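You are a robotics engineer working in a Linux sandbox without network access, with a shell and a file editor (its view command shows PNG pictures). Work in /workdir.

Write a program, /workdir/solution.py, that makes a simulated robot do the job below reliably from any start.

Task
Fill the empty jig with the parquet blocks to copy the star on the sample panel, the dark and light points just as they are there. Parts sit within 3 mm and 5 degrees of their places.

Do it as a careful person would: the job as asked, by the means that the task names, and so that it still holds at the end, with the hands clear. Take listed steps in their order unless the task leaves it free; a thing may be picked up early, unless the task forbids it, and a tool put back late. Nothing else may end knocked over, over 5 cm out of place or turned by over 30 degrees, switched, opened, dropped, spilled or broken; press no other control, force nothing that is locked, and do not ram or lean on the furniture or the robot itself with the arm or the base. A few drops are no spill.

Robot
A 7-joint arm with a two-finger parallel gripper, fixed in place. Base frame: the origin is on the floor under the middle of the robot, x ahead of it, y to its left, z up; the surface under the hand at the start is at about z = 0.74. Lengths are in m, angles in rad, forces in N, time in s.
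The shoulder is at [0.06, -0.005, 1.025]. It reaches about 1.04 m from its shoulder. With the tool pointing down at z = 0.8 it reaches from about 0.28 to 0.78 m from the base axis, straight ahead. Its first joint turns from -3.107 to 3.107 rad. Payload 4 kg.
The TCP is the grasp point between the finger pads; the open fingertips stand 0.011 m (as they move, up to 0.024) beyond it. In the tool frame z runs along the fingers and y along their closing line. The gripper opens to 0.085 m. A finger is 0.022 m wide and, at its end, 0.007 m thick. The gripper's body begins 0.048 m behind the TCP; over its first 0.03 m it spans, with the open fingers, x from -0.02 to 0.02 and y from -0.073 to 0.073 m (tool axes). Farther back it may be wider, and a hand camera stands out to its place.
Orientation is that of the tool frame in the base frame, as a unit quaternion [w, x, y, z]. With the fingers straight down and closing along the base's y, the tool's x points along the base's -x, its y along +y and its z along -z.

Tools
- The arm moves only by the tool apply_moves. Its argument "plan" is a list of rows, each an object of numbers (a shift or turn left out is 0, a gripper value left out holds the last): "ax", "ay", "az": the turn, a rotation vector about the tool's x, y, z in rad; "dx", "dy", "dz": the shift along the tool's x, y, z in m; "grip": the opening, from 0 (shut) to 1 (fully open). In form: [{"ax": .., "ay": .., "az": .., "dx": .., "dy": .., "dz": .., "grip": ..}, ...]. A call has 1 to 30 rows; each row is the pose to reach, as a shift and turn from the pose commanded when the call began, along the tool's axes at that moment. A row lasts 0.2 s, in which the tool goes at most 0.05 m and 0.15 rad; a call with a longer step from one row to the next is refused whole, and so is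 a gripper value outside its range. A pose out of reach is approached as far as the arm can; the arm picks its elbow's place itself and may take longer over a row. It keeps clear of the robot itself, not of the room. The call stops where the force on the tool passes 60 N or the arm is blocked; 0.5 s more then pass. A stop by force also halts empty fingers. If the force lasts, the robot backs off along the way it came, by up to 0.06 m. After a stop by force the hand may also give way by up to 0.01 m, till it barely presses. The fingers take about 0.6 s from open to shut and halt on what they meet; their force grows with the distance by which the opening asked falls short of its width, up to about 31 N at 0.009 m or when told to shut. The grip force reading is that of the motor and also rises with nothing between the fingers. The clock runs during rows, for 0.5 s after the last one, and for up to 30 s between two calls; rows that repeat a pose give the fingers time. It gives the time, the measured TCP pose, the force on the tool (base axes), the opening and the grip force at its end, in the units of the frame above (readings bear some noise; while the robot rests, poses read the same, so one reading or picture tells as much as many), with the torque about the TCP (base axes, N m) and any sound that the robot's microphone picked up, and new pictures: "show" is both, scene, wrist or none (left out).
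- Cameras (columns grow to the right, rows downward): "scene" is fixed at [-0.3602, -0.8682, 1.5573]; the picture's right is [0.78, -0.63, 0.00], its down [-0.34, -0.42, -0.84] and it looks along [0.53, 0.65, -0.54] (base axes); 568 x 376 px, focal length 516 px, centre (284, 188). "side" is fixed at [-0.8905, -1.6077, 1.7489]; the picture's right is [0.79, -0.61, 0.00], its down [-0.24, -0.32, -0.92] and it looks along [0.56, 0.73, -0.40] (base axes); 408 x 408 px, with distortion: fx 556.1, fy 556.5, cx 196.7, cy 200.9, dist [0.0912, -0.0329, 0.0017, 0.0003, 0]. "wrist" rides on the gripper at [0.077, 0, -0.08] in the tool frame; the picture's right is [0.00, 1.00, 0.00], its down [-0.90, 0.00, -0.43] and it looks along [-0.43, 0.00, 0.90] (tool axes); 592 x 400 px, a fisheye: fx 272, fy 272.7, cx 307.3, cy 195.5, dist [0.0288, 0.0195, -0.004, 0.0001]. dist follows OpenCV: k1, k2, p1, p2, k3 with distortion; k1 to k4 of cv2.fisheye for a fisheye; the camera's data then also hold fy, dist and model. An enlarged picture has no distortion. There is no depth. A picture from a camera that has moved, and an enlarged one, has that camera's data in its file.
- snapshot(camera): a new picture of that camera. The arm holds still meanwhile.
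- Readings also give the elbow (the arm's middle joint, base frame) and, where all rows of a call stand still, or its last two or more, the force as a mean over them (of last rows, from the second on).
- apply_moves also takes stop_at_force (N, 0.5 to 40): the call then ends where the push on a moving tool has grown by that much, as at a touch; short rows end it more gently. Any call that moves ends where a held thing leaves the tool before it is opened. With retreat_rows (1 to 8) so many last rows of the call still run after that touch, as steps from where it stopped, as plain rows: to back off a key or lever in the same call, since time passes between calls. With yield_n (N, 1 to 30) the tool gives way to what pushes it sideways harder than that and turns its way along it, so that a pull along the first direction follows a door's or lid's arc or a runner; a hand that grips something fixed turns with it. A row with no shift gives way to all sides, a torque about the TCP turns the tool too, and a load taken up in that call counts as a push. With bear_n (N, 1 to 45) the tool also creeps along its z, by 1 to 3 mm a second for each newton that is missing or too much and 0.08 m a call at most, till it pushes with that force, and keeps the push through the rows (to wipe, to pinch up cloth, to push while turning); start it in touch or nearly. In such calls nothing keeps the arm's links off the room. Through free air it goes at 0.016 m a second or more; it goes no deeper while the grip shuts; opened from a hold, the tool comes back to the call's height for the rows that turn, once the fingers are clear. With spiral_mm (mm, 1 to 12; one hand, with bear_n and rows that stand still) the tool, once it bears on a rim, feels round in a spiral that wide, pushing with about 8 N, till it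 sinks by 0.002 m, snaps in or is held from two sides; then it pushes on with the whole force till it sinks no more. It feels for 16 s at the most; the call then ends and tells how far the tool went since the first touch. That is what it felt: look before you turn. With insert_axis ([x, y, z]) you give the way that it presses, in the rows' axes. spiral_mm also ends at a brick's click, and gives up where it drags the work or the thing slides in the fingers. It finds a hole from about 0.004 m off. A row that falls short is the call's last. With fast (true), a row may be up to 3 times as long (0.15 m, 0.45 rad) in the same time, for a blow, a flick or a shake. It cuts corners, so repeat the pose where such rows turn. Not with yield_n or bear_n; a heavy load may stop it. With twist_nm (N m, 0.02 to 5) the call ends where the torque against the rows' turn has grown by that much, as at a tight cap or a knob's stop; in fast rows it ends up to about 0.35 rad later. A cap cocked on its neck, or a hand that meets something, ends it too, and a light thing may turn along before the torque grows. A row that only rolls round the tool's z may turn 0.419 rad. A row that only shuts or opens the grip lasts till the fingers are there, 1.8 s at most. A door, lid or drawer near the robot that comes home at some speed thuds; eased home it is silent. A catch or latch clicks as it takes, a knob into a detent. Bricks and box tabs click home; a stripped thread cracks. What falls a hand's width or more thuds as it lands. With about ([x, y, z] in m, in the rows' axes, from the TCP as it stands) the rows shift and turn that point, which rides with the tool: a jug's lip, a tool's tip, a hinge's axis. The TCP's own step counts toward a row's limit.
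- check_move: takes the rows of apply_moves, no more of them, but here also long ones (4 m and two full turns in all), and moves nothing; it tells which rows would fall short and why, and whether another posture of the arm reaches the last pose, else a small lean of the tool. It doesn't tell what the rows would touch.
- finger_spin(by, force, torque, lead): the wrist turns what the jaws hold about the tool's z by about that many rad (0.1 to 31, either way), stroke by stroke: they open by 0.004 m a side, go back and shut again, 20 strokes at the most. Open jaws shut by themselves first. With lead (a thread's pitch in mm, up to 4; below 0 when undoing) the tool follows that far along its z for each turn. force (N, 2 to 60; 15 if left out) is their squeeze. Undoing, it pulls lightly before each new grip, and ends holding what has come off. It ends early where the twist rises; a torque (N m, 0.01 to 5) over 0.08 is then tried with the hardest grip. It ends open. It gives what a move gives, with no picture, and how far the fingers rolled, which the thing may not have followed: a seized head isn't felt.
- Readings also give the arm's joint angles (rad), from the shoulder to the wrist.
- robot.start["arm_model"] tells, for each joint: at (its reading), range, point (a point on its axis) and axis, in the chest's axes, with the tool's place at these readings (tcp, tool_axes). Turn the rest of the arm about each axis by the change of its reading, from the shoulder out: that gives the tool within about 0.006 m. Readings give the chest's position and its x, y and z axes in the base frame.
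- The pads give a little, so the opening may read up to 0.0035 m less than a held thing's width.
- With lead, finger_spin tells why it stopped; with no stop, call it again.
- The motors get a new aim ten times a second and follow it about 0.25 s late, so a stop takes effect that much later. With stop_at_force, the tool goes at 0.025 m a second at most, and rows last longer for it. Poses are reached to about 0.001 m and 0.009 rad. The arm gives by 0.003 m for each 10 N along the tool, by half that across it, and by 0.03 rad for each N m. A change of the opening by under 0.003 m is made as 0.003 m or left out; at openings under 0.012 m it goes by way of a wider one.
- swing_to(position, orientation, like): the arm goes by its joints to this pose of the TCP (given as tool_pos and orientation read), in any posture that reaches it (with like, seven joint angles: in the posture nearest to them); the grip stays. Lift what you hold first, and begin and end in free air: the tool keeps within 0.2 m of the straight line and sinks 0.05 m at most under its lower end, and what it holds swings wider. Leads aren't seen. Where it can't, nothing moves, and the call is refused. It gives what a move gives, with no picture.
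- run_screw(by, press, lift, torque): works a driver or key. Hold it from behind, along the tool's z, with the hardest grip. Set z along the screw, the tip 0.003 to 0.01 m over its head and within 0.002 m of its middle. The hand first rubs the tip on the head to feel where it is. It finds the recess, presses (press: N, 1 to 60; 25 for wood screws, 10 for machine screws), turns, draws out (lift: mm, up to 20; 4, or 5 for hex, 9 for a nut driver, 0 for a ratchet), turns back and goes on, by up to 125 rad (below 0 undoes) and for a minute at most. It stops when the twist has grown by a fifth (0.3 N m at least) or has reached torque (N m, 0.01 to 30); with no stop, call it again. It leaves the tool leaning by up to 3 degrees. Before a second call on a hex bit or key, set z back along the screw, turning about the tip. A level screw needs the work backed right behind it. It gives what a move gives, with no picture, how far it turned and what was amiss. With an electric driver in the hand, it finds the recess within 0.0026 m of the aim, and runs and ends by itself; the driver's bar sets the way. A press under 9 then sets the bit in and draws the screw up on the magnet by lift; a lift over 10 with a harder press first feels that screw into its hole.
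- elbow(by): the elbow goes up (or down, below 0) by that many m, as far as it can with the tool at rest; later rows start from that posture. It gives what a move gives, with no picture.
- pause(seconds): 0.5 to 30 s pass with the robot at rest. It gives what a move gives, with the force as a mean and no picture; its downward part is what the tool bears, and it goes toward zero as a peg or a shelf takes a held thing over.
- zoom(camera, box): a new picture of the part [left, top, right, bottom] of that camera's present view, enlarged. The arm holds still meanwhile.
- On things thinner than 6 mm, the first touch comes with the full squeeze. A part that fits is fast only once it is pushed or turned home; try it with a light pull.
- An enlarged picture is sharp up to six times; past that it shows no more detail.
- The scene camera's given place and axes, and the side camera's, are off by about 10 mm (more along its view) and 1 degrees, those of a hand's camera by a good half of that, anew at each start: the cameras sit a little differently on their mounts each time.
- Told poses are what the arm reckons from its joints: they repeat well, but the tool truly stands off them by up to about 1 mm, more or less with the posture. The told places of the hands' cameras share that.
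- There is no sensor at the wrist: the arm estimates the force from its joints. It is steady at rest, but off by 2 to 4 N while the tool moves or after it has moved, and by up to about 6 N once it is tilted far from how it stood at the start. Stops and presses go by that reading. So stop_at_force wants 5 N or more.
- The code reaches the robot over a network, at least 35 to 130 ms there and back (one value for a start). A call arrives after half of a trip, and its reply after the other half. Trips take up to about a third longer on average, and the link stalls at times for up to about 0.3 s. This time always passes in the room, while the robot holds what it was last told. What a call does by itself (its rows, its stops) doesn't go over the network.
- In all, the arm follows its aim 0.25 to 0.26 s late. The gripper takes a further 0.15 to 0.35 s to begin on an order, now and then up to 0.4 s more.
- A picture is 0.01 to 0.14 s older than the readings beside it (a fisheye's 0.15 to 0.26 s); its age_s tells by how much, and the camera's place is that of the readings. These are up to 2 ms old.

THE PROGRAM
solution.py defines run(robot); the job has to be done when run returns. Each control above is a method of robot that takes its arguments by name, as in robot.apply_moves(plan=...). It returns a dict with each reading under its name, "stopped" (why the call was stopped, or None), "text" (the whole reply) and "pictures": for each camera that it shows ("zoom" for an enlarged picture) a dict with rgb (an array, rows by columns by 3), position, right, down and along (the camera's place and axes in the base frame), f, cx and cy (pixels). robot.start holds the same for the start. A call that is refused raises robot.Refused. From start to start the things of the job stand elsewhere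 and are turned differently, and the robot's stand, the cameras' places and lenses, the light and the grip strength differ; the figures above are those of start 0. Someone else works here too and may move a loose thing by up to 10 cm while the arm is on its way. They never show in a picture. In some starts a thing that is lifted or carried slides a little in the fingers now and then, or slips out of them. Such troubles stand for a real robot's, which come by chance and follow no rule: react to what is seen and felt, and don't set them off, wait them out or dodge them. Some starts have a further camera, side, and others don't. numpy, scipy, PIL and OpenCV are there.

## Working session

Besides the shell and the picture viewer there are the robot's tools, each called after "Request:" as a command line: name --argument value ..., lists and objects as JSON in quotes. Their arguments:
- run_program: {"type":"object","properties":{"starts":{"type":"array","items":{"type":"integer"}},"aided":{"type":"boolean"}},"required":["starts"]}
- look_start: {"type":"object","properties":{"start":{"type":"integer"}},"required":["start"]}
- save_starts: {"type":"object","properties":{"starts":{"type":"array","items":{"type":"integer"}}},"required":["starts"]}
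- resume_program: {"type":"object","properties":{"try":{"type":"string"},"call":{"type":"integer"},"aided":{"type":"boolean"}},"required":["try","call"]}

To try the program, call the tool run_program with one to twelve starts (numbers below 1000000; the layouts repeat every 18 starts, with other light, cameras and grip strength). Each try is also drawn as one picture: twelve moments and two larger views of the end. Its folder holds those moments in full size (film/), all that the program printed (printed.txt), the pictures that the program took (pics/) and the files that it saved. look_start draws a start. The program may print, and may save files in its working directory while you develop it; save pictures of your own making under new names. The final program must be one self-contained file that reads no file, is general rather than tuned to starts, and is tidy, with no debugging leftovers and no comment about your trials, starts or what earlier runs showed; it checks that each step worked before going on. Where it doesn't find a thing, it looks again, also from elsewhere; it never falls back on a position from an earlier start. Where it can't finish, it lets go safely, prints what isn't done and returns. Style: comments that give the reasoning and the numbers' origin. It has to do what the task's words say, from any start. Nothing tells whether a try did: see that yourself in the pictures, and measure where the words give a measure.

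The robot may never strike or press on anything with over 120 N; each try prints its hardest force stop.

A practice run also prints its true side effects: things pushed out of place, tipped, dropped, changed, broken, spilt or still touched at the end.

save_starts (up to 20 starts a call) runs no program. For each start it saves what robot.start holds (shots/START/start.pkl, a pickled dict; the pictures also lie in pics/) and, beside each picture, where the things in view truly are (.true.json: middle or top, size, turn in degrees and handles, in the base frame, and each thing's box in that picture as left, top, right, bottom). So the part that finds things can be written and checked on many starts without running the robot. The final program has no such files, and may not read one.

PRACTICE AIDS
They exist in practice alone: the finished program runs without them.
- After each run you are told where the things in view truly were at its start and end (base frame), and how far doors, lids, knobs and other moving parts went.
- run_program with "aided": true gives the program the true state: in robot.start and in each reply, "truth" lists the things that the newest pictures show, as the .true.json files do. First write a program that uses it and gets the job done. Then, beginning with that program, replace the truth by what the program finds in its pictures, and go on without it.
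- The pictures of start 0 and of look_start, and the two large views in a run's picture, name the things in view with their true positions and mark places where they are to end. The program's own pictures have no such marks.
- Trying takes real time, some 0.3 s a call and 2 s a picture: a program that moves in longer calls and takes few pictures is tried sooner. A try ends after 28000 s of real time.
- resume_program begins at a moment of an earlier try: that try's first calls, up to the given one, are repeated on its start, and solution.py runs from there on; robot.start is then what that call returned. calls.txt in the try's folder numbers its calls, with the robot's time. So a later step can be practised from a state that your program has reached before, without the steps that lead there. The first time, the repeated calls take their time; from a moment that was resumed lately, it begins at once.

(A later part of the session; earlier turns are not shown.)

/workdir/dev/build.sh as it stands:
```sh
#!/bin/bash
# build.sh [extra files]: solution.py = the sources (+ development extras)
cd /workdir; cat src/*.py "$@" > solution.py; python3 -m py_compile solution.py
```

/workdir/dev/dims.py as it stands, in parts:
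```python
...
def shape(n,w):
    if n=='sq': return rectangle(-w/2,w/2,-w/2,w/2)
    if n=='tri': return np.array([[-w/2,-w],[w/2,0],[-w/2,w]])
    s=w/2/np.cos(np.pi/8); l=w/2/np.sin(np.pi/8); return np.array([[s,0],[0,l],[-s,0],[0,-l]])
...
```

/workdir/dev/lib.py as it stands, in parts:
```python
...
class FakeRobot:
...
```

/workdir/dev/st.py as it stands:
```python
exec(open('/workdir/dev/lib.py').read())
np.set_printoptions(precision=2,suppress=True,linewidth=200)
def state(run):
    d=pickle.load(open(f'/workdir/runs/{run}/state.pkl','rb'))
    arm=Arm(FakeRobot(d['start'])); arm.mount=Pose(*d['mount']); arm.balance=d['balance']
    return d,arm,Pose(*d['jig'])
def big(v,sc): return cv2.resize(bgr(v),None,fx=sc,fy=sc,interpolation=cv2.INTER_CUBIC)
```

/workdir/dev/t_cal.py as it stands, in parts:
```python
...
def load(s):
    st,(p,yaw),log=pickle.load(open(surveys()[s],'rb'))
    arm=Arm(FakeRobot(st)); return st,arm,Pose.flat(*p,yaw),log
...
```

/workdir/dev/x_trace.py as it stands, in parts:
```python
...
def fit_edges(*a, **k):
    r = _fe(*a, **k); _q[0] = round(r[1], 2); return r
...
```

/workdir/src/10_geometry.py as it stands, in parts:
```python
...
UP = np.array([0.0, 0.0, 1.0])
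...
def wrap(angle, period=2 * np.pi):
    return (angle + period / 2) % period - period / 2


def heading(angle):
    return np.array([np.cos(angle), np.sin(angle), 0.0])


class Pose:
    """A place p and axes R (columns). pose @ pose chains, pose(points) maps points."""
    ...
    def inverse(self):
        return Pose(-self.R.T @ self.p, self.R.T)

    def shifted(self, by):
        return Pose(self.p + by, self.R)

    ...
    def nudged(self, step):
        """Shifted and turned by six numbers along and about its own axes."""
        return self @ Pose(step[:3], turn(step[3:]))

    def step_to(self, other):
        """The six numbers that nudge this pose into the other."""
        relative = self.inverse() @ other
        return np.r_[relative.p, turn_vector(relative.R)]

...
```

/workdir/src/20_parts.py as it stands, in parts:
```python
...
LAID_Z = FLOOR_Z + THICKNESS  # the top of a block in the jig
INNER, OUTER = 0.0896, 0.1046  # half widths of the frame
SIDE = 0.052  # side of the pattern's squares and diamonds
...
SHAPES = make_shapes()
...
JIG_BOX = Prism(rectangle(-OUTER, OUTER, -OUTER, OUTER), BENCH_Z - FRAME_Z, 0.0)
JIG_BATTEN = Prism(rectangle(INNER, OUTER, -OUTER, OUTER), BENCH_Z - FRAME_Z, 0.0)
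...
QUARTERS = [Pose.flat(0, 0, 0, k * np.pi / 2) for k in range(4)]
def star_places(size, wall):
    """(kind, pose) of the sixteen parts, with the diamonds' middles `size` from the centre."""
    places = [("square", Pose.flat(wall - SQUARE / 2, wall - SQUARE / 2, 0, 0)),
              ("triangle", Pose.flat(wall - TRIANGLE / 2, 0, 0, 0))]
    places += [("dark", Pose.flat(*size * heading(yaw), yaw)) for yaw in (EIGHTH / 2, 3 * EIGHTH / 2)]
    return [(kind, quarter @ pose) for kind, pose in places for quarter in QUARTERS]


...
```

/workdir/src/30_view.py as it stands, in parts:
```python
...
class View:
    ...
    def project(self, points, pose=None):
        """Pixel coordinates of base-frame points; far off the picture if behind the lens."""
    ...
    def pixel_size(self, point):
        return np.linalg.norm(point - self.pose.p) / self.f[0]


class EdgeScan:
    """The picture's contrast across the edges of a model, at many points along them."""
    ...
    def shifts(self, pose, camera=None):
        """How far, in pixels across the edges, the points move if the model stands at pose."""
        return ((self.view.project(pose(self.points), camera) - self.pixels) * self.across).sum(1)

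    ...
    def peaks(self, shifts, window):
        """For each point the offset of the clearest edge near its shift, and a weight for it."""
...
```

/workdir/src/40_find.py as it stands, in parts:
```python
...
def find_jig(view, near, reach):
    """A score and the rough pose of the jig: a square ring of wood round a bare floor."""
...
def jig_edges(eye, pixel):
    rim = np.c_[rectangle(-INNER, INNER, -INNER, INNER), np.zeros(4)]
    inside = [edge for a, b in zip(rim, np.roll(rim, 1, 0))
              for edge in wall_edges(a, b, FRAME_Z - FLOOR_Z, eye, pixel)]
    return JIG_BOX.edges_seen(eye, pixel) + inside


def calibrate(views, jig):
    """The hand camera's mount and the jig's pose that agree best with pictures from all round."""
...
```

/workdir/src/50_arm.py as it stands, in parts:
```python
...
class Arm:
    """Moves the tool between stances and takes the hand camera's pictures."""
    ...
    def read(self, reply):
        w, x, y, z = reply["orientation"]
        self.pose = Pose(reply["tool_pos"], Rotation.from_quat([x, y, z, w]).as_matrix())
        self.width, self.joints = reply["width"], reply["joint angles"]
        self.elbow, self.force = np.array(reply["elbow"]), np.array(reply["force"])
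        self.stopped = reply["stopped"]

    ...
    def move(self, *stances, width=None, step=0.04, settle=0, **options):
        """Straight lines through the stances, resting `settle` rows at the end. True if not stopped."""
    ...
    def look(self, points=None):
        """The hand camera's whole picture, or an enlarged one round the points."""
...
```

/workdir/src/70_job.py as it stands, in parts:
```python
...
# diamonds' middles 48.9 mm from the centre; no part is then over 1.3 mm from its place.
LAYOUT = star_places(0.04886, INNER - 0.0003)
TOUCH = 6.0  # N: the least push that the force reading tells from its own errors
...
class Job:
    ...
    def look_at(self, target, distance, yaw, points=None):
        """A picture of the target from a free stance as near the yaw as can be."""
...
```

```bash
cd /workdir && cat > dev/t_cal2.py <<'E'
exec(open('/workdir/dev/st.py').read())
d,arm,jig=state('009_start0')
def refine(views, jig, mount, screens=(), free_dims=False):
    sightings=[]
    for view in views:
        view.pose=view.told@mount
        pose,q=fit_edges(view,jig_edges,jig,(0.006,0.006,0.004,0.01,0.01,0.025),screens,spacing=0.003)
        if q>0.6:
            px=view.pixel_size(pose.p)
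            scan=EdgeScan(view,pose,jig_edges(pose.inverse()(view.pose.p),px),3*px,screens,0.003)
            found,trust=scan.peaks(np.zeros(len(scan.points)),1.5)
            sightings.append((scan,found,np.sqrt(trust)))
        print(f'{q:.2f}',end=' ')
    def unpack(x): return jig.nudged(np.r_[x[:2],0,0,0,x[2]]), mount.nudged(x[3:9]), x[9:].reshape(-1,3)
    def misses(x):
        j,m,off=unpack(x)
        e=[w*(scan.shifts(j,(scan.view.told@m).shifted(o))-f) for (scan,f,w),o in zip(sightings,off)]
        return np.r_[np.concatenate(e)/0.6, x[3:6]/0.006,x[6:9]/0.012,x[9:]/0.0004]
    t=time.time()
    r=least_squares(misses,np.zeros(9+3*len(sightings)),loss='soft_l1',x_scale=0.001)
    j,m,off=unpack(r.x)
    cov=np.linalg.inv(r.jac.T@r.jac)
    print('\njig',j.p*1e3,np.degrees(j.yaw),'mount',Pose().step_to(m)*1e3,'sd',np.sqrt(np.diag(cov))[:9]*1e3,'rms',np.sqrt(np.mean(r.fun**2))*0.6,time.time()-t); print((off*1e3).T)
    return j,m
if __name__=='__main__':
    V=[arm.view(p) for p in d['pics']]
    for idx in ([0,1,2,3],range(9),list(range(9))+[10],list(range(9))+[10,12,14,17]):
        j,m=refine([V[i] for i in idx],jig,arm.mount)
    pickle.dump(((j.p,j.R),(m.p,m.R)),open('/workdir/dev/cal9.pkl','wb'))
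E
python dev/t_cal2.py
```

```text
1.00 0.88 0.98 0.91 
jig [463.57   9.73 762.  ] -0.913238590672466 mount [ 6.54  0.89  1.58 -9.45  6.12  0.5 ] sd [ 0.24  0.21 11.88  1.14  0.68  0.28  1.61  5.41 10.71] rms 0.2210714629607821 0.04296708106994629
[[ 0.01  0.    0.06 -0.07]
 [ 0.04  0.02 -0.04 -0.01]
 [-0.24 -0.19  0.15  0.3 ]]
1.00 0.88 0.98 0.91 0.90 0.94 0.00 0.98 0.00 
jig [463.46   9.76 762.  ] -0.19816225071783997 mount [ 4.78  1.42  1.7  -7.37 13.57 -9.48] sd [0.18 0.2  1.39 0.53 0.56 0.25 1.26 1.23 1.25] rms 0.28212755076054047 0.29904770851135254
[[ 0.23  0.1  -0.15 -0.15  0.54 -0.18 -0.2 ]
 [ 0.02  0.2   0.04 -0.24 -0.07  1.66 -0.89]
 [-0.09 -0.04  0.28  0.39  0.85 -0.79 -1.35]]
1.00 0.88 0.98 0.91 0.90 0.94 0.00 0.98 0.00 0.76 
jig [463.38   9.77 762.  ] -0.1620287140567746 mount [ 4.92  1.47  1.85 -7.07 13.1  -9.96] sd [0.19 0.19 1.43 0.39 0.33 0.24 0.72 0.91 1.29] rms 0.30352724914435814 0.476581335067749
[[ 0.13 -0.07 -0.23 -0.12  0.56 -0.26 -0.26  0.86]
 [ 0.12  0.22 -0.04 -0.24 -0.05  1.7  -0.89 -0.03]
 [ 0.03  0.08  0.41  0.52  0.9  -0.54 -1.21 -1.18]]
1.00 0.88 0.98 0.91 0.90 0.94 0.00 0.98 0.00 0.76 0.83 0.95 0.94 
jig [463.11   9.9  762.  ] -0.1282491198421424 mount [  4.99   1.9    2.22  -5.11  12.84 -10.67] sd [0.21 0.21 1.87 0.32 0.28 0.26 0.49 0.94 1.69] rms 0.3739388848576159 0.602837324142456
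[[ 0.03 -0.44 -0.72 -0.27  0.41 -0.59 -0.45  0.59  0.17  0.58  0.87]
 [ 0.43  0.56 -0.03 -0.33 -0.11  1.61 -0.75 -0.06  0.61 -0.55 -0.24]
 [ 0.38  0.43  0.74  0.84  1.26  0.   -0.51 -0.82 -0.41 -0.74 -0.86]]
```

```bash
cd /workdir && cat > dev/t_cal3.py <<'E'
exec(open('/workdir/dev/st.py').read())
d,arm,jig=state('009_start0')
(jp,jR),(mp,mR)=pickle.load(open('/workdir/dev/cal9.pkl','rb')); jig=Pose(jp,jR); mount=Pose(mp,mR); arm.mount=mount
def refine(views, jig, mount, use):
    sightings=[]
    for view in views:
        view.pose=view.told@mount
        pose,q=fit_edges(view,jig_edges,jig,(0.004,0.004,0.003,0.01,0.01,0.01),(),spacing=0.003)
        if q>0.5:
            px=view.pixel_size(pose.p)
            scan=EdgeScan(view,pose,jig_edges(pose.inverse()(view.pose.p),px),3*px,(),0.003)
            found,trust=scan.peaks(np.zeros(len(scan.points)),1.5)
            P=scan.points.copy(); r=np.abs(P[:,:2]).max(1); ax=np.abs(P[:,:2]).argmax(1)
            out=np.zeros_like(P); out[np.arange(len(P)),ax]=np.sign(P[np.arange(len(P)),ax])
            inner=r<0.095; top=P[:,2]>-0.001
            eye=pose.inverse()(view.pose.p)
            facing=(((eye-P)*out).sum(1)*np.where(inner,-1,1))>0
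            cls=inner*3+np.where(top,np.where(facing,1,0),2)  # 0 sil top,1 facing top,2 foot
            sg=np.sign(((view.project(pose(P+1e-3*out))-scan.pixels)*scan.across).sum(1))
            sightings.append((scan,found,np.sqrt(trust),P,out,cls,sg))
    def unpack(x): return jig.nudged(np.r_[x[:2],0,0,0,x[2]]), mount.nudged(x[3:9]), x[9:15],x[15:21],x[21:23],x[23:].reshape(-1,3)
    def misses(x):
        j,m,dm,dp,dz,off=unpack(x); e=[]
        for (scan,f,w,P,out,cls,sg),o in zip(sightings,off):
            scan.points=P+out*dm[cls][:,None]+UP*(dz[0]*(cls==2)+dz[1]*(cls==5))[:,None]
            e.append(w*(scan.shifts(j,(scan.view.told@m).shifted(o))+sg*dp[cls]*1e3-f))
        return np.r_[np.concatenate(e)/0.6, x[3:6]/0.006,x[6:9]/0.012,x[9:15]/0.002,x[15:21]/(0.001 if use else 1e-6),x[21:23]/0.002,x[23:]/0.0004]
    r=least_squares(misses,np.zeros(23+3*len(sightings)),loss='soft_l1',x_scale=0.001)
    j,m,dm,dp,dz,off=unpack(r.x); sd=np.sqrt(np.diag(np.linalg.inv(r.jac.T@r.jac)))*1e3
    print('jig',j.p*1e3,np.degrees(j.yaw),'mount',Pose().step_to(m)*1e3,'rms',np.sqrt(np.mean(r.fun**2))*0.6)
    print(' mm',dm*1e3,sd[9:15],'\n px',dp*1e3,sd[15:21],'\n dz',dz*1e3,sd[21:23]); print((off*1e3).T)
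V=[arm.view(p) for p in d['pics']]
for use in (0,1): refine([V[i] for i in [0,1,2,3,4,10,12,14,17]],jig,mount,use)
im=[big(V[i],1) for i in (10,12)]
cv2.imwrite('/workdir/tmp.png',np.hstack([cv2.resize(i,(int(i.shape[1]*592/i.shape[0]),592)) for i in im]))
E
python dev/t_cal3.py
```

```text
jig [463.32   9.8  762.  ] -0.11941456599549868 mount [  4.8    1.65   4.19  -5.81  13.   -10.82] rms 0.32491472339822647
 mm [-0.72 -1.39 -1.61 -0.95 -0.41 -0.48] [0.13 0.17 0.46 0.15 0.11 0.12] 
 px [ 0. -0.  0. -0. -0. -0.] [0. 0. 0. 0. 0. 0.] 
 dz [ 0.37 -0.44] [2.03 0.11]
[[-0.2  -0.33 -0.11  0.06 -0.28  0.18  0.23  0.22  0.16]
 [ 0.33  0.07 -0.17 -0.01 -0.08 -0.38  0.    0.23 -0.  ]
 [-0.14 -0.09  0.09  0.22  0.16  0.03 -0.23  0.03 -0.08]]
jig [463.29   9.7  762.  ] -0.10279424833562156 mount [  4.78   1.43   4.34  -5.94  13.27 -11.06] rms 0.2861880631530262
 mm [-1.12 -0.98 -1.73 -0.46 -0.37 -0.48] [0.33 0.45 0.7  0.52 0.29 0.29] 
 px [ 0.32 -0.17  0.66 -0.25 -0.26 -0.75] [0.17 0.58 0.71 0.37 0.17 0.17] 
 dz [0.41 0.49] [2.04 0.15]
[[-0.15 -0.29 -0.05 -0.01 -0.21  0.04  0.25  0.13  0.33]
 [ 0.26  0.1  -0.2  -0.07 -0.12 -0.17  0.1  -0.    0.1 ]
 [-0.34 -0.04  0.12  0.38  0.17  0.03 -0.47  0.04 -0.01]]
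```

View /workdir/tmp.png

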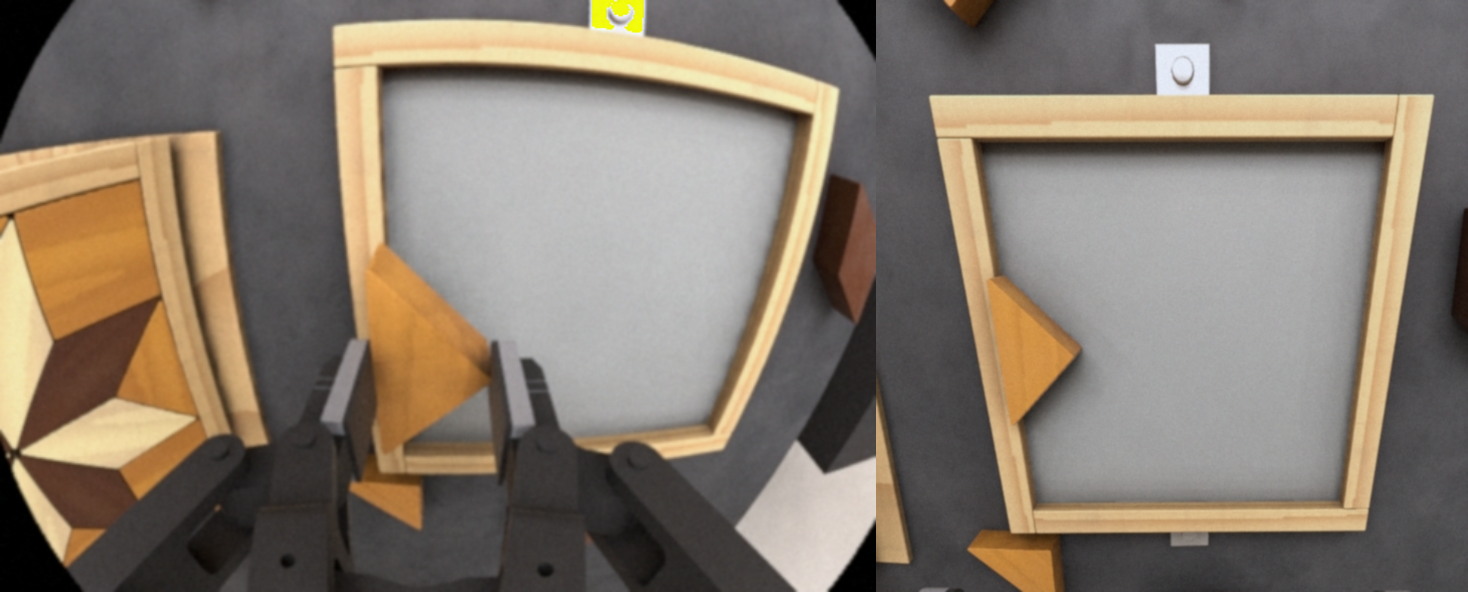

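```bash
cd /workdir && cat > dev/x_exp2.py <<'E'
import pickle
def run(robot):
    job=Job(robot); arm=job.arm; jig=job.find_jig(); log=[]
    def rec(v): log.append((v.picture,(arm.pose.p,arm.pose.R),arm.width))
    bearing = arm.bearing(jig.p)
    yaws = sorted(bearing + wrap(jig.yaw + k * np.pi / 2 - bearing) for k in range(4))
    yaws = yaws if arm.joints[6] < 0 else yaws[::-1]
    views=[]
    for yaw in yaws:
        views.append(job.look_at(jig.p, 0.38, yaw)); rec(views[-1])
    arm.mount, jig = calibrate(views, jig)
    for yaw in yaws[::-1]:
        arm.move(np.r_[(jig.p-0.0*heading(yaw))[:2],0.93,yaw,0,0],settle=2)
        rec(arm.look(jig(JIG_BOX.top*1.05)))
    for yaw in yaws:
        arm.move(np.r_[(jig.p+0.02*heading(yaw))[:2],0.83,yaw,0,0],settle=2)
        rec(arm.look()); rec(arm.look(jig(JIG_BOX.top*1.05)))
    pickle.dump((robot.start,(jig.p,jig.R),(arm.mount.p,arm.mount.R),log),open('exp.pkl','wb'))
E
dev/build.sh dev/x_exp2.py
```

```text
(no output)
```

Request:
run_program --starts '[1,2,5,9]'

```text
start 1: the program ran to its end; ended at 42 s after 28 calls; force stops 0; side effects: none; picture: runs/011_start1/film.png
truly, at the start (base frame, m): walnut diamond middle [-0.002, 0.514, 0.751], turned 149.0 degrees; maple diamond middle [0.215, 0.323, 0.751], turned -32.0 degrees; walnut diamond middle [0.085, 0.391, 0.751], turned -170.0 degrees; maple diamond middle [0.023, 0.638, 0.751], turned -51.0 degrees; walnut diamond middle [0.072, 0.595, 0.751], turned 137.0 degrees; maple diamond middle [0.299, 0.198, 0.751], turned 128.0 degrees; walnut diamond middle [0.435, 0.464, 0.751], turned -143.0 degrees; maple diamond middle [-0.07, 0.741, 0.751], turned -40.0 degrees; oak triangle middle [0.141, 0.68, 0.751], turned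 -145.0 degrees; oak triangle middle [0.417, 0.216, 0.751], turned 18.0 degrees; oak triangle middle [0.056, 0.797, 0.751], turned 40.0 degrees; oak triangle middle [0.407, 0.104, 0.751], turned 76.0 degrees; oak square middle [0.254, 0.821, 0.751], turned 23.0 degrees; oak square middle [0.352, 0.292, 0.751], turned 109.0 degrees; oak square middle [0.137, 0.847, 0.751], turned -95.0 degrees; oak square middle [0.525, 0.325, 0.751], turned -120.0 degrees
truly, at the end (base frame, m): walnut diamond middle [-0.002, 0.514, 0.751], turned 149.0 degrees; maple diamond middle [0.215, 0.323, 0.751], turned -32.0 degrees; walnut diamond middle [0.085, 0.391, 0.751], turned -170.0 degrees; maple diamond middle [0.023, 0.638, 0.751], turned -51.0 degrees; walnut diamond middle [0.072, 0.595, 0.751], turned 137.0 degrees; maple diamond middle [0.299, 0.198, 0.751], turned 128.0 degrees; walnut diamond middle [0.435, 0.464, 0.751], turned -143.0 degrees; maple diamond middle [-0.07, 0.741, 0.751], turned -40.0 degrees; oak triangle middle [0.141, 0.68, 0.751], turned -145.0 degrees; oak triangle middle [0.417, 0.216, 0.751], turned 18.0 degrees; oak triangle middle [0.056, 0.797, 0.751], turned 40.0 degrees; oak triangle middle [0.407, 0.104, 0.751], turned 76.0 degrees; oak square middle [0.254, 0.821, 0.751], turned 23.0 degrees; oak square middle [0.352, 0.292, 0.751], turned 109.0 degrees; oak square middle [0.137, 0.847, 0.751], turned -95.0 degrees; oak square middle [0.525, 0.325, 0.751], turned -120.0 degrees

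start 2: the program ran to its end; ended at 47 s after 29 calls; force stops 0; side effects: none; picture: runs/011_start2/film.png
truly, at the start (base frame, m): walnut diamond middle [0.474, 0.395, 0.751], turned -85.0 degrees; maple diamond middle [0.457, -0.02, 0.751], turned 121.0 degrees; walnut diamond middle [0.327, -0.071, 0.751], turned -92.0 degrees; maple diamond middle [0.301, 0.223, 0.751], turned -169.0 degrees; walnut diamond middle [0.32, 0.433, 0.751], turned -108.0 degrees; maple diamond middle [0.42, -0.178, 0.751], turned -98.0 degrees; walnut diamond middle [0.301, 0.014, 0.751], turned -19.0 degrees; maple diamond middle [0.355, 0.508, 0.751], turned -82.0 degrees; oak triangle middle [0.49, 0.316, 0.751], turned -116.0 degrees; oak triangle middle [0.559, -0.194, 0.751], turned 125.0 degrees; oak triangle middle [0.551, 0.488, 0.751], turned 60.0 degrees; oak triangle middle [0.311, -0.276, 0.751], turned 77.0 degrees; oak square middle [0.654, 0.379, 0.751], turned -180.0 degrees; oak square middle [0.661, 0.002, 0.751], turned -102.0 degrees; oak square middle [0.641, 0.482, 0.751], turned -144.0 degrees; oak square middle [0.585, -0.082, 0.751], turned 59.0 degrees
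truly, at the end (base frame, m): walnut diamond middle [0.474, 0.395, 0.751], turned -85.0 degrees; maple diamond middle [0.457, -0.02, 0.751], turned 121.0 degrees; walnut diamond middle [0.327, -0.071, 0.751], turned -92.0 degrees; maple diamond middle [0.301, 0.223, 0.751], turned -169.0 degrees; walnut diamond middle [0.32, 0.433, 0.751], turned -108.0 degrees; maple diamond middle [0.42, -0.178, 0.751], turned -98.0 degrees; walnut diamond middle [0.301, 0.014, 0.751], turned -19.0 degrees; maple diamond middle [0.355, 0.508, 0.751], turned -82.0 degrees; oak triangle middle [0.49, 0.316, 0.751], turned -116.0 degrees; oak triangle middle [0.559, -0.194, 0.751], turned 125.0 degrees; oak triangle middle [0.551, 0.488, 0.751], turned 60.0 degrees; oak triangle middle [0.311, -0.276, 0.751], turned 77.0 degrees; oak square middle [0.654, 0.379, 0.751], turned -180.0 degrees; oak square middle [0.661, 0.002, 0.751], turned -102.0 degrees; oak square middle [0.641, 0.482, 0.751], turned -144.0 degrees; oak square middle [0.585, -0.082, 0.751], turned 59.0 degrees

start 5: the program ran to its end; ended at 41 s after 28 calls; force stops 0; side effects: none; picture: runs/011_start5/film.png
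truly, at the start (base frame, m): walnut diamond middle [0.407, 0.277, 0.751], turned 14.0 degrees; maple diamond middle [0.457, 0.042, 0.751], turned -88.0 degrees; walnut diamond middle [0.402, 0.132, 0.751], turned -171.0 degrees; maple diamond middle [0.432, 0.468, 0.751], turned -81.0 degrees; walnut diamond middle [0.707, 0.373, 0.751], turned -104.0 degrees; maple diamond middle [0.435, -0.089, 0.751], turned -24.0 degrees; walnut diamond middle [0.514, -0.214, 0.751], turned 23.0 degrees; maple diamond middle [0.481, 0.553, 0.751], turned -117.0 degrees; oak triangle middle [0.572, 0.516, 0.751], turned -179.0 degrees; oak triangle middle [0.355, 0.004, 0.751], turned -6.0 degrees; oak triangle middle [0.6, 0.601, 0.751], turned -69.0 degrees; oak triangle middle [0.527, -0.081, 0.751], turned 149.0 degrees; oak square middle [0.699, 0.574, 0.751], turned 69.0 degrees; oak square middle [0.636, -0.034, 0.751], turned 22.0 degrees; oak square middle [0.698, 0.466, 0.751], turned 154.0 degrees; oak square middle [0.733, -0.064, 0.751], turned 3.0 degrees
truly, at the end (base frame, m): walnut diamond middle [0.407, 0.277, 0.751], turned 14.0 degrees; maple diamond middle [0.457, 0.042, 0.751], turned -88.0 degrees; walnut diamond middle [0.402, 0.132, 0.751], turned -171.0 degrees; maple diamond middle [0.432, 0.468, 0.751], turned -81.0 degrees; walnut diamond middle [0.707, 0.373, 0.751], turned -104.0 degrees; maple diamond middle [0.435, -0.089, 0.751], turned -24.0 degrees; walnut diamond middle [0.514, -0.214, 0.751], turned 23.0 degrees; maple diamond middle [0.481, 0.553, 0.751], turned -117.0 degrees; oak triangle middle [0.572, 0.516, 0.751], turned -179.0 degrees; oak triangle middle [0.355, 0.004, 0.751], turned -6.0 degrees; oak triangle middle [0.6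, 0.601, 0.751], turned -69.0 degrees; oak triangle middle [0.527, -0.081, 0.751], turned 149.0 degrees; oak square middle [0.699, 0.574, 0.751], turned 69.0 degrees; oak square middle [0.636, -0.034, 0.751], turned 22.0 degrees; oak square middle [0.698, 0.466, 0.751], turned 154.0 degrees; oak square middle [0.733, -0.064, 0.751], turned 3.0 degrees

start 9: the program ran to its end; ended at 41 s after 29 calls; force stops 0; side effects: none; picture: runs/011_start9/film.png
truly, at the start (base frame, m): walnut diamond middle [0.42, 0.07, 0.751], turned 137.0 degrees; maple diamond middle [0.585, 0.074, 0.751], turned -1.0 degrees; walnut diamond middle [0.625, -0.051, 0.751], turned 138.0 degrees; maple diamond middle [0.266, 0.351, 0.751], turned -117.0 degrees; walnut diamond middle [0.095, 0.395, 0.751], turned 52.0 degrees; maple diamond middle [0.476, 0.021, 0.751], turned -41.0 degrees; walnut diamond middle [0.627, -0.168, 0.751], turned 41.0 degrees; maple diamond middle [0.186, 0.445, 0.751], turned -49.0 degrees; oak triangle middle [0.456, 0.449, 0.751], turned 56.0 degrees; oak triangle middle [0.684, 0.241, 0.751], turned -132.0 degrees; oak triangle middle [0.336, 0.476, 0.751], turned -159.0 degrees; oak triangle middle [0.767, 0.027, 0.751], turned 113.0 degrees; oak square middle [0.328, 0.64, 0.751], turned -168.0 degrees; oak square middle [0.755, 0.33, 0.751], turned 141.0 degrees; oak square middle [0.22, 0.543, 0.751], turned 130.0 degrees; oak square middle [0.799, 0.203, 0.751], turned -120.0 degrees
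truly, at the end (base frame, m): walnut diamond middle [0.42, 0.07, 0.751], turned 137.0 degrees; maple diamond middle [0.585, 0.074, 0.751], turned -1.0 degrees; walnut diamond middle [0.625, -0.051, 0.751], turned 138.0 degrees; maple diamond middle [0.266, 0.351, 0.751], turned -117.0 degrees; walnut diamond middle [0.095, 0.395, 0.751], turned 52.0 degrees; maple diamond middle [0.476, 0.021, 0.751], turned -41.0 degrees; walnut diamond middle [0.627, -0.168, 0.751], turned 41.0 degrees; maple diamond middle [0.186, 0.445, 0.751], turned -49.0 degrees; oak triangle middle [0.456, 0.449, 0.751], turned 56.0 degrees; oak triangle middle [0.684, 0.241, 0.751], turned -132.0 degrees; oak triangle middle [0.336, 0.476, 0.751], turned -159.0 degrees; oak triangle middle [0.767, 0.027, 0.751], turned 113.0 degrees; oak square middle [0.328, 0.64, 0.751], turned -168.0 degrees; oak square middle [0.755, 0.33, 0.751], turned 141.0 degrees; oak square middle [0.22, 0.543, 0.751], turned 130.0 degrees; oak square middle [0.799, 0.203, 0.751], turned -120.0 degrees
```

```bash
cd /workdir && cat > dev/t_cal4.py <<'E'
exec(open('/workdir/dev/st.py').read())
def load(s):
    start,j,m,log=pickle.load(open(f'/workdir/runs/011_start{s}/exp.pkl','rb'))
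    arm=Arm(FakeRobot(start)); arm.mount=Pose(*m); V=[]
    for pic,rd,w in log:
        arm.width=w; v=arm.view(pic); v.read=Pose(*rd); V.append(v)
    return arm,Pose(*j),V
def refine(views, jig, mount, use):
    sightings=[]; qs=[]
    for view in views:
        view.pose=view.told@mount
        pose,q=fit_edges(view,jig_edges,jig,(0.004,0.004,0.003,0.01,0.01,0.02),(),spacing=0.003); qs.append(q)
        if q>0.4:
            px=view.pixel_size(pose.p)
            scan=EdgeScan(view,pose,jig_edges(pose.inverse()(view.pose.p),px),3*px+0.001,(),0.003)
            found,trust=scan.peaks(np.zeros(len(scan.points)),max(1.5,0.0006/px))
            P=scan.points.copy(); r=np.abs(P[:,:2]).max(1); ax=np.abs(P[:,:2]).argmax(1)
            out=np.zeros_like(P); out[np.arange(len(P)),ax]=np.sign(P[np.arange(len(P)),ax])
            inner=r<0.095; top=P[:,2]>-0.001
            eye=pose.inverse()(view.pose.p)
            facing=(((eye-P)*out).sum(1)*np.where(inner,-1,1))>0
            cls=inner*3+np.where(top,np.where(facing,1,0),2)  # 0 sil top,1 facing top,2 foot
            sg=np.sign(((view.project(pose(P+1e-3*out))-scan.pixels)*scan.across).sum(1))
            sightings.append((scan,found,np.sqrt(trust),P,out,cls,sg))
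    def unpack(x): return jig.nudged(np.r_[x[:2],0,0,0,x[2]]), mount.nudged(x[3:9]), x[9:15],x[15:21],x[21:23],x[23:].reshape(-1,3)
    def misses(x):
        j,m,dm,dp,dz,off=unpack(x); e=[]
        for (scan,f,w,P,out,cls,sg),o in zip(sightings,off):
            scan.points=P+out*dm[cls][:,None]+UP*(dz[0]*(cls==2)+dz[1]*(cls==5))[:,None]
            e.append(w*(scan.shifts(j,(scan.view.told@m).shifted(o))+sg*dp[cls]*1e3-f))
        return np.r_[np.concatenate(e)/0.6, x[3:6]/0.006,x[6:9]/0.012,x[9:15]/0.002,x[15:21]/(0.001 if use else 1e-6),x[21:23]/0.002,x[23:]/0.0004]
    r=least_squares(misses,np.zeros(23+3*len(sightings)),loss='soft_l1',x_scale=0.001)
    j,m,dm,dp,dz,off=unpack(r.x); sd=np.sqrt(np.diag(np.linalg.inv(r.jac.T@r.jac)))*1e3
    print('jig',j.p*1e3,np.degrees(j.yaw).round(2),'mount',Pose().step_to(m)*1e3,'rms',(np.sqrt(np.mean(r.fun**2))*0.6).round(2), 'off',np.std(off,0)*1e3)
    print(' mm',dm*1e3+np.repeat([OUTER,INNER],3)*1e3,sd[9:15],' px',dp*1e3,' dz',dz*1e3)
    return j,m
if __name__=='__main__':
  for s in (1,2,5,9):
    arm,jig,V=load(s); print('start',s)
    j,m=refine(V,jig,arm.mount,0)
    j,m=refine(V,j,m,0)
    j,m=refine(V,j,m,1)
    print(np.array([(v.tool.p-v.read.p)*1e3 for v in V[:8]+V[8::2]]).T)
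E
python dev/t_cal4.py
```

```text
start 1
jig [214.37 511.5  762.  ] 44.85 mount [-0.92 -4.98 10.83 -1.72 -7.23 -4.22] rms 0.36 off [0.14 0.18 0.15]
 mm [103.77 104.6  104.6   89.17  89.19  89.19] [0.12 2.   2.   0.11 0.11 0.11]  px [ 0.  0. -0. -0. -0. -0.]  dz [ 0.   -0.16]
jig [214.38 511.5  762.  ] 44.88 mount [-0.98 -4.98 10.83 -1.72 -6.97 -4.7 ] rms 0.37 off [0.14 0.18 0.15]
 mm [103.77 104.6  104.6   89.17  89.18  89.18] [0.12 2.   2.   0.11 0.11 0.11]  px [ 0.  0. -0. -0. -0. -0.]  dz [-0.   -0.15]
jig [214.38 511.5  762.  ] 44.91 mount [-1.02 -4.88 10.8  -1.26 -6.78 -5.07] rms 0.36 off [0.14 0.17 0.14]
 mm [103.73 104.6  104.6   89.21  89.41  89.41] [0.23 2.   2.   0.23 0.2  0.21]  px [ 0.1  -0.    0.   -0.09 -0.32 -0.67]  dz [0.   0.26]
[[ 0.18 -0.16  0.07  0.6   0.6   0.18 -0.2   0.34  0.08 -0.17  0.08  0.94]
 [-0.33  0.14  0.72  0.28  0.3   0.76  0.22 -0.37 -0.17  0.01  0.78  0.24]
 [-0.31 -0.15 -0.11 -0.03  0.18 -0.21  0.14 -0.04 -0.21 -0.17  0.08  0.02]]
start 2
jig [462.06 160.18 762.  ] 0.25 mount [-1.38  2.53  0.38  4.21 14.19 -8.98] rms 0.36 off [0.16 0.2  0.16]
 mm [103.86 104.6  104.6   89.2   89.23  89.13] [0.12 2.   2.   0.11 0.11 0.11]  px [ 0. -0.  0. -0. -0. -0.]  dz [-0.    0.13]
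jig [462.04 160.18 762.  ] 0.77 mount [ -2.23   2.61   0.43   4.51  18.36 -16.93] rms 0.34 off [0.2  0.22 0.17]
 mm [103.84 104.6  104.6   89.18  89.21  89.13] [0.12 2.   2.   0.11 0.11 0.11]  px [ 0. -0. -0. -0. -0. -0.]  dz [0.   0.09]
jig [462.02 160.17 762.  ] 0.95 mount [ -2.5    2.79   0.58   5.35  19.74 -19.75] rms 0.34 off [0.23 0.22 0.18]
 mm [103.72 104.6  104.6   89.26  89.35  89.36] [0.24 2.   2.   0.23 0.21 0.21]  px [ 0.13 -0.    0.   -0.32 -0.3  -0.77]  dz [-0.   0.5]
[[-0.33 -0.95 -0.86  0.   -0.52 -0.43 -0.56 -0.17 -0.24 -0.73 -0.71  0.04]
 [-0.05  0.    0.16  0.21  0.4   0.   -0.14 -0.28 -0.36  0.14  0.51  0.31]
 [ 0.17  0.19  0.37  0.3   0.19  0.23  0.03 -0.08  0.05  0.36  0.11  0.51]]
start 5
jig [563.5  209.28 762.  ] 0.3 mount [  5.88   0.32  -7.01  10.67  -0.73 -11.03] rms 0.32 off [0.19 0.2  0.15]
 mm [103.75 104.6  104.6   89.17  89.26  89.16] [0.13 2.   2.   0.11 0.11 0.12]  px [ 0.  0.  0. -0. -0. -0.]  dz [ 0.   -0.03]
jig [563.48 209.27 762.  ] 0.63 mount [  5.33   0.3   -7.06  10.66   1.83 -16.13] rms 0.35 off [0.21 0.2  0.17]
 mm [103.76 104.6  104.6   89.18  89.27  89.16] [0.13 2.   2.   0.11 0.11 0.12]  px [ 0. -0.  0. -0. -0. -0.]  dz [ 0.   -0.01]
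jig [563.48 209.26 762.  ] 0.77 mount [  5.1    0.38  -7.16  11.14   2.92 -18.32] rms 0.35 off [0.22 0.21 0.18]
 mm [103.8  104.6  104.6   89.25  89.46  89.43] [0.24 2.   2.   0.21 0.21 0.21]  px [ 0.04  0.    0.   -0.05 -0.24 -0.63]  dz [0.   0.33]
[[ 0.15  1.08  0.91  0.02 -0.29  0.78  1.15  0.25  0.21  1.23  0.62 -0.23]
 [-1.   -0.43  0.95  0.5   0.24  0.46 -0.46 -1.13 -0.89 -0.21  1.06  0.07]
 [ 0.29  0.03 -0.01  0.04  0.35  0.37  0.08  0.09  0.03  0.11 -0.02  0.13]]
start 9
jig [461.2  263.24 762.  ] 44.91 mount [-0.84 -0.07 -3.85 -2.5   5.9   6.48] rms 0.32 off [0.16 0.16 0.13]
 mm [103.62 104.6  104.6   89.1   89.2   89.11] [0.12 2.   2.   0.11 0.11 0.11]  px [ 0. -0. -0.  0. -0. -0.]  dz [ 0.   -0.08]
jig [461.21 263.23 762.  ] 44.91 mount [-0.9   0.06 -3.74 -1.94  6.1   6.5 ] rms 0.31 off [0.14 0.16 0.14]
 mm [103.57 104.6  104.6   89.07  89.16  89.04] [0.12 2.   2.   0.11 0.11 0.11]  px [ 0.  0.  0. -0. -0. -0.]  dz [ 0.   -0.01]
jig [461.21 263.23 762.  ] 44.95 mount [-0.98  0.16 -4.05 -1.39  6.41  5.92] rms 0.31 off [0.16 0.21 0.15]
 mm [103.81 104.6  104.6   89.24  89.47  89.41] [0.24 2.   2.   0.23 0.21 0.21]  px [-0.08  0.   -0.   -0.01 -0.24 -0.48]  dz [-0.    0.17]
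[[-0.28 -0.58 -0.37 -0.03 -0.54 -0.24 -0.49 -0.37 -0.67 -0.41 -0.23  0.03]
 [-0.36 -0.04 -0.09  0.02 -0.04  0.09 -0.12 -0.2  -0.51 -0.19  0.15 -0.04]
 [ 0.29 -0.08 -0.28  0.14 -0.06  0.02 -0.22  0.33 -0.07  0.05  0.12 -0.14]]
```

```bash
cd /workdir && python - <<'E'
import re
p='src/20_parts.py'; s=open(p).read()
s=s.replace("INNER, OUTER = 0.0896, 0.1046  # half widths of the frame","INNER, OUTER = 0.08917, 0.10377  # half widths of the frame")
open(p,'w').write(s)
p='src/70_job.py'; s=open(p).read()
s=s.replace("LAYOUT = star_places(0.04886, INNER - 0.0003)","LAYOUT = star_places(0.04864, INNER)")
open(p,'w').write(s)
E
cat > dev/t_insp.py <<'E'
exec(open('/workdir/dev/t_cal2.py').read().split("if __name__")[0])
V=[arm.view(p) for p in d['pics']]
j,m=refine([V[i] for i in list(range(9))+[10,14]],jig,arm.mount)
j,m=refine([V[i] for i in list(range(9))+[10,14]],j,m)
arm.mount=m; jig=j
slots=[(k,Pose(*l)) for k,l in d['slots'] if l]; idx=[i for i,(k,l) in enumerate(d['slots']) if l]
order={12:[4],19:[3,4],23:[3,4,5],27:[3,4,5,6],32:[0,3,4,5,6],36:[0,1,3,4,5,6],41:[0,1,3,4,5,6,7]}
for n,ids in order.items():
    v=arm.view(d['pics'][n]); L={i:Pose(*d['slots'][i][1]) for i in ids}; K={i:d['slots'][i][0] for i in ids}
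    scr=[(SHAPES[K[i]].prism,jig@L[i]) for i in ids]
    jj,q=fit_edges(v,jig_edges,jig,(0.003,0.003,0.002,0.005,0.005,0.012),scr,0.002)
    out=[]
    for i in ids:
        s2=[s for s,k in zip(scr,ids) if k!=i]+[(JIG_BATTEN,jj@qq) for qq in QUARTERS]*int(sys.argv[1])
        pose,q2=fit_edges(v,SHAPES[K[i]].prism.edges_seen,jj@L[i],(0.002,0.002,0,0,0,0.04),s2)
        l=jj.inverse()@pose; a=LAYOUT[i][1]
        out.append(f'{i}:({(l.p-a.p)[0]*1e3:5.2f},{(l.p-a.p)[1]*1e3:5.2f},{np.degrees(wrap(l.yaw-a.yaw,SHAPES[K[i]].period)):5.2f})')
    print(f'yaw{np.degrees(v.tool.yaw):5.0f} q{q:.2f}',jig.step_to(jj)*1e3,*out)
E
python dev/t_insp.py 0;python dev/t_insp.py 1 | tail -7
```

```text
1.00 0.89 0.98 0.91 0.91 0.94 0.00 0.98 0.00 0.75 0.95 
jig [463.35   9.77 762.  ] -0.13726239226048914 mount [  5.     1.54   4.38  -5.92  12.68 -10.63] sd [0.15 0.17 1.21 0.33 0.3  0.19 0.68 0.8  1.1 ] rms 0.3418688814118507 0.6685645580291748
[[-0.09 -0.2  -0.16 -0.01  0.02 -0.05  0.02  0.24  0.26]
 [ 0.23  0.08 -0.1  -0.08  0.08  0.02  0.65 -0.33 -0.43]
 [-0.16 -0.19  0.02  0.1   0.84 -0.25 -0.86  0.21  0.25]]
1.00 0.89 0.98 0.90 0.90 0.94 0.00 0.97 0.00 0.75 0.95 
jig [463.35   9.68 762.  ] -0.12915689573891717 mount [  4.81   1.08   4.25  -7.24  13.16 -10.53] sd [0.15 0.16 1.2  0.32 0.25 0.18 0.56 0.77 1.09] rms 0.3448166891126139 0.27522730827331543
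[[-0.04 -0.18 -0.11 -0.01 -0.01 -0.04  0.07  0.16  0.18]
 [ 0.12 -0.04 -0.18 -0.13  0.06  0.17  0.77 -0.18 -0.21]
 [-0.34 -0.26 -0.01  0.07  0.8   0.14 -1.36  0.15  0.19]]
yaw  -91 q0.94 [-0.37 -0.    0.12  1.79  0.1   0.07] 4:(-0.53,-0.22,-0.07)
yaw   -1 q0.92 [-0.28 -0.26 -0.51  1.79 -0.56  0.38] 3:(-0.40, 1.79,-0.05) 4:(-0.37,-0.16,-0.06)
yaw   -1 q0.93 [-0.52 -0.12 -0.17  0.85  0.39  0.34] 3:(-0.56, 1.76, 0.07) 4:(-0.42,-0.34, 0.15) 5:( 0.81,-0.66,-0.17)
yaw   89 q0.99 [ 0.08 -0.42  0.16 -0.05 -0.62  0.55] 3:(-0.50, 1.74,-0.31) 4:(-0.45,-0.40,-0.03) 5:( 0.67,-0.43,-0.20) 6:( 0.53, 0.78, 0.13)
yaw   -1 q0.94 [-0.6  -0.29 -0.22  1.15  0.24  0.39] 0:(-0.30,-0.31,-0.01) 3:(-0.46, 1.77,-0.06) 4:(-0.33,-0.11,-0.12) 5:( 0.79,-0.64,-0.12) 6:( 0.73, 0.84, 0.30)
yaw   89 q0.99 [ 0.26 -0.37 -0.13  0.06 -0.53  0.37] 0:(-0.31,-0.29,-0.11) 1:( 0.26,-0.30, 0.08) 3:(-0.51, 1.75,-0.26) 4:(-0.49,-0.32,-0.09) 5:( 0.62,-0.41,-0.16) 6:( 0.50, 0.82, 0.13)
yaw   -1 q0.94 [-0.24 -0.27 -0.19  0.39  0.42  0.16] 0:(-0.37,-0.32,-0.01) 1:( 0.45,-0.43,-0.05) 3:(-0.53, 1.75, 0.02) 4:(-0.46,-0.29, 0.11) 5:( 0.74,-0.67,-0.09) 6:( 0.71, 0.75, 0.25) 7:( 1.44, 1.78,-0.18)
yaw  -91 q0.94 [-0.37 -0.    0.12  1.79  0.1   0.07] 4:(-0.53,-0.22,-0.07)
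yaw   -1 q0.92 [-0.28 -0.26 -0.51  1.79 -0.56  0.38] 3:(-0.40, 1.79,-0.05) 4:(-0.37,-0.16,-0.06)
yaw   -1 q0.93 [-0.52 -0.12 -0.17  0.85  0.39  0.34] 3:(-0.56, 1.76, 0.07) 4:(-0.42,-0.34, 0.15) 5:( 0.81,-0.66,-0.17)
yaw   89 q0.99 [ 0.08 -0.42  0.16 -0.05 -0.62  0.55] 3:(-0.50, 1.74,-0.31) 4:(-0.45,-0.40,-0.03) 5:( 0.67,-0.43,-0.20) 6:( 0.53, 0.78, 0.13)
yaw   -1 q0.94 [-0.6  -0.29 -0.22  1.15  0.24  0.39] 0:(-0.30,-0.31,-0.01) 3:(-0.46, 1.77,-0.06) 4:(-0.33,-0.11,-0.12) 5:( 0.79,-0.64,-0.12) 6:( 0.73, 0.84, 0.30)
yaw   89 q0.99 [ 0.26 -0.37 -0.13  0.06 -0.53  0.37] 0:(-0.31,-0.29,-0.11) 1:( 0.26,-0.30, 0.08) 3:(-0.51, 1.75,-0.26) 4:(-0.49,-0.32,-0.09) 5:( 0.62,-0.41,-0.16) 6:( 0.50, 0.82, 0.13)
yaw   -1 q0.94 [-0.24 -0.27 -0.19  0.39  0.42  0.16] 0:(-0.37,-0.32,-0.01) 1:( 0.45,-0.43,-0.05) 3:(-0.53, 1.75, 0.02) 4:(-0.46,-0.29, 0.11) 5:( 0.74,-0.67,-0.09) 6:( 0.71, 0.75, 0.25) 7:( 1.44, 1.78,-0.18)
```

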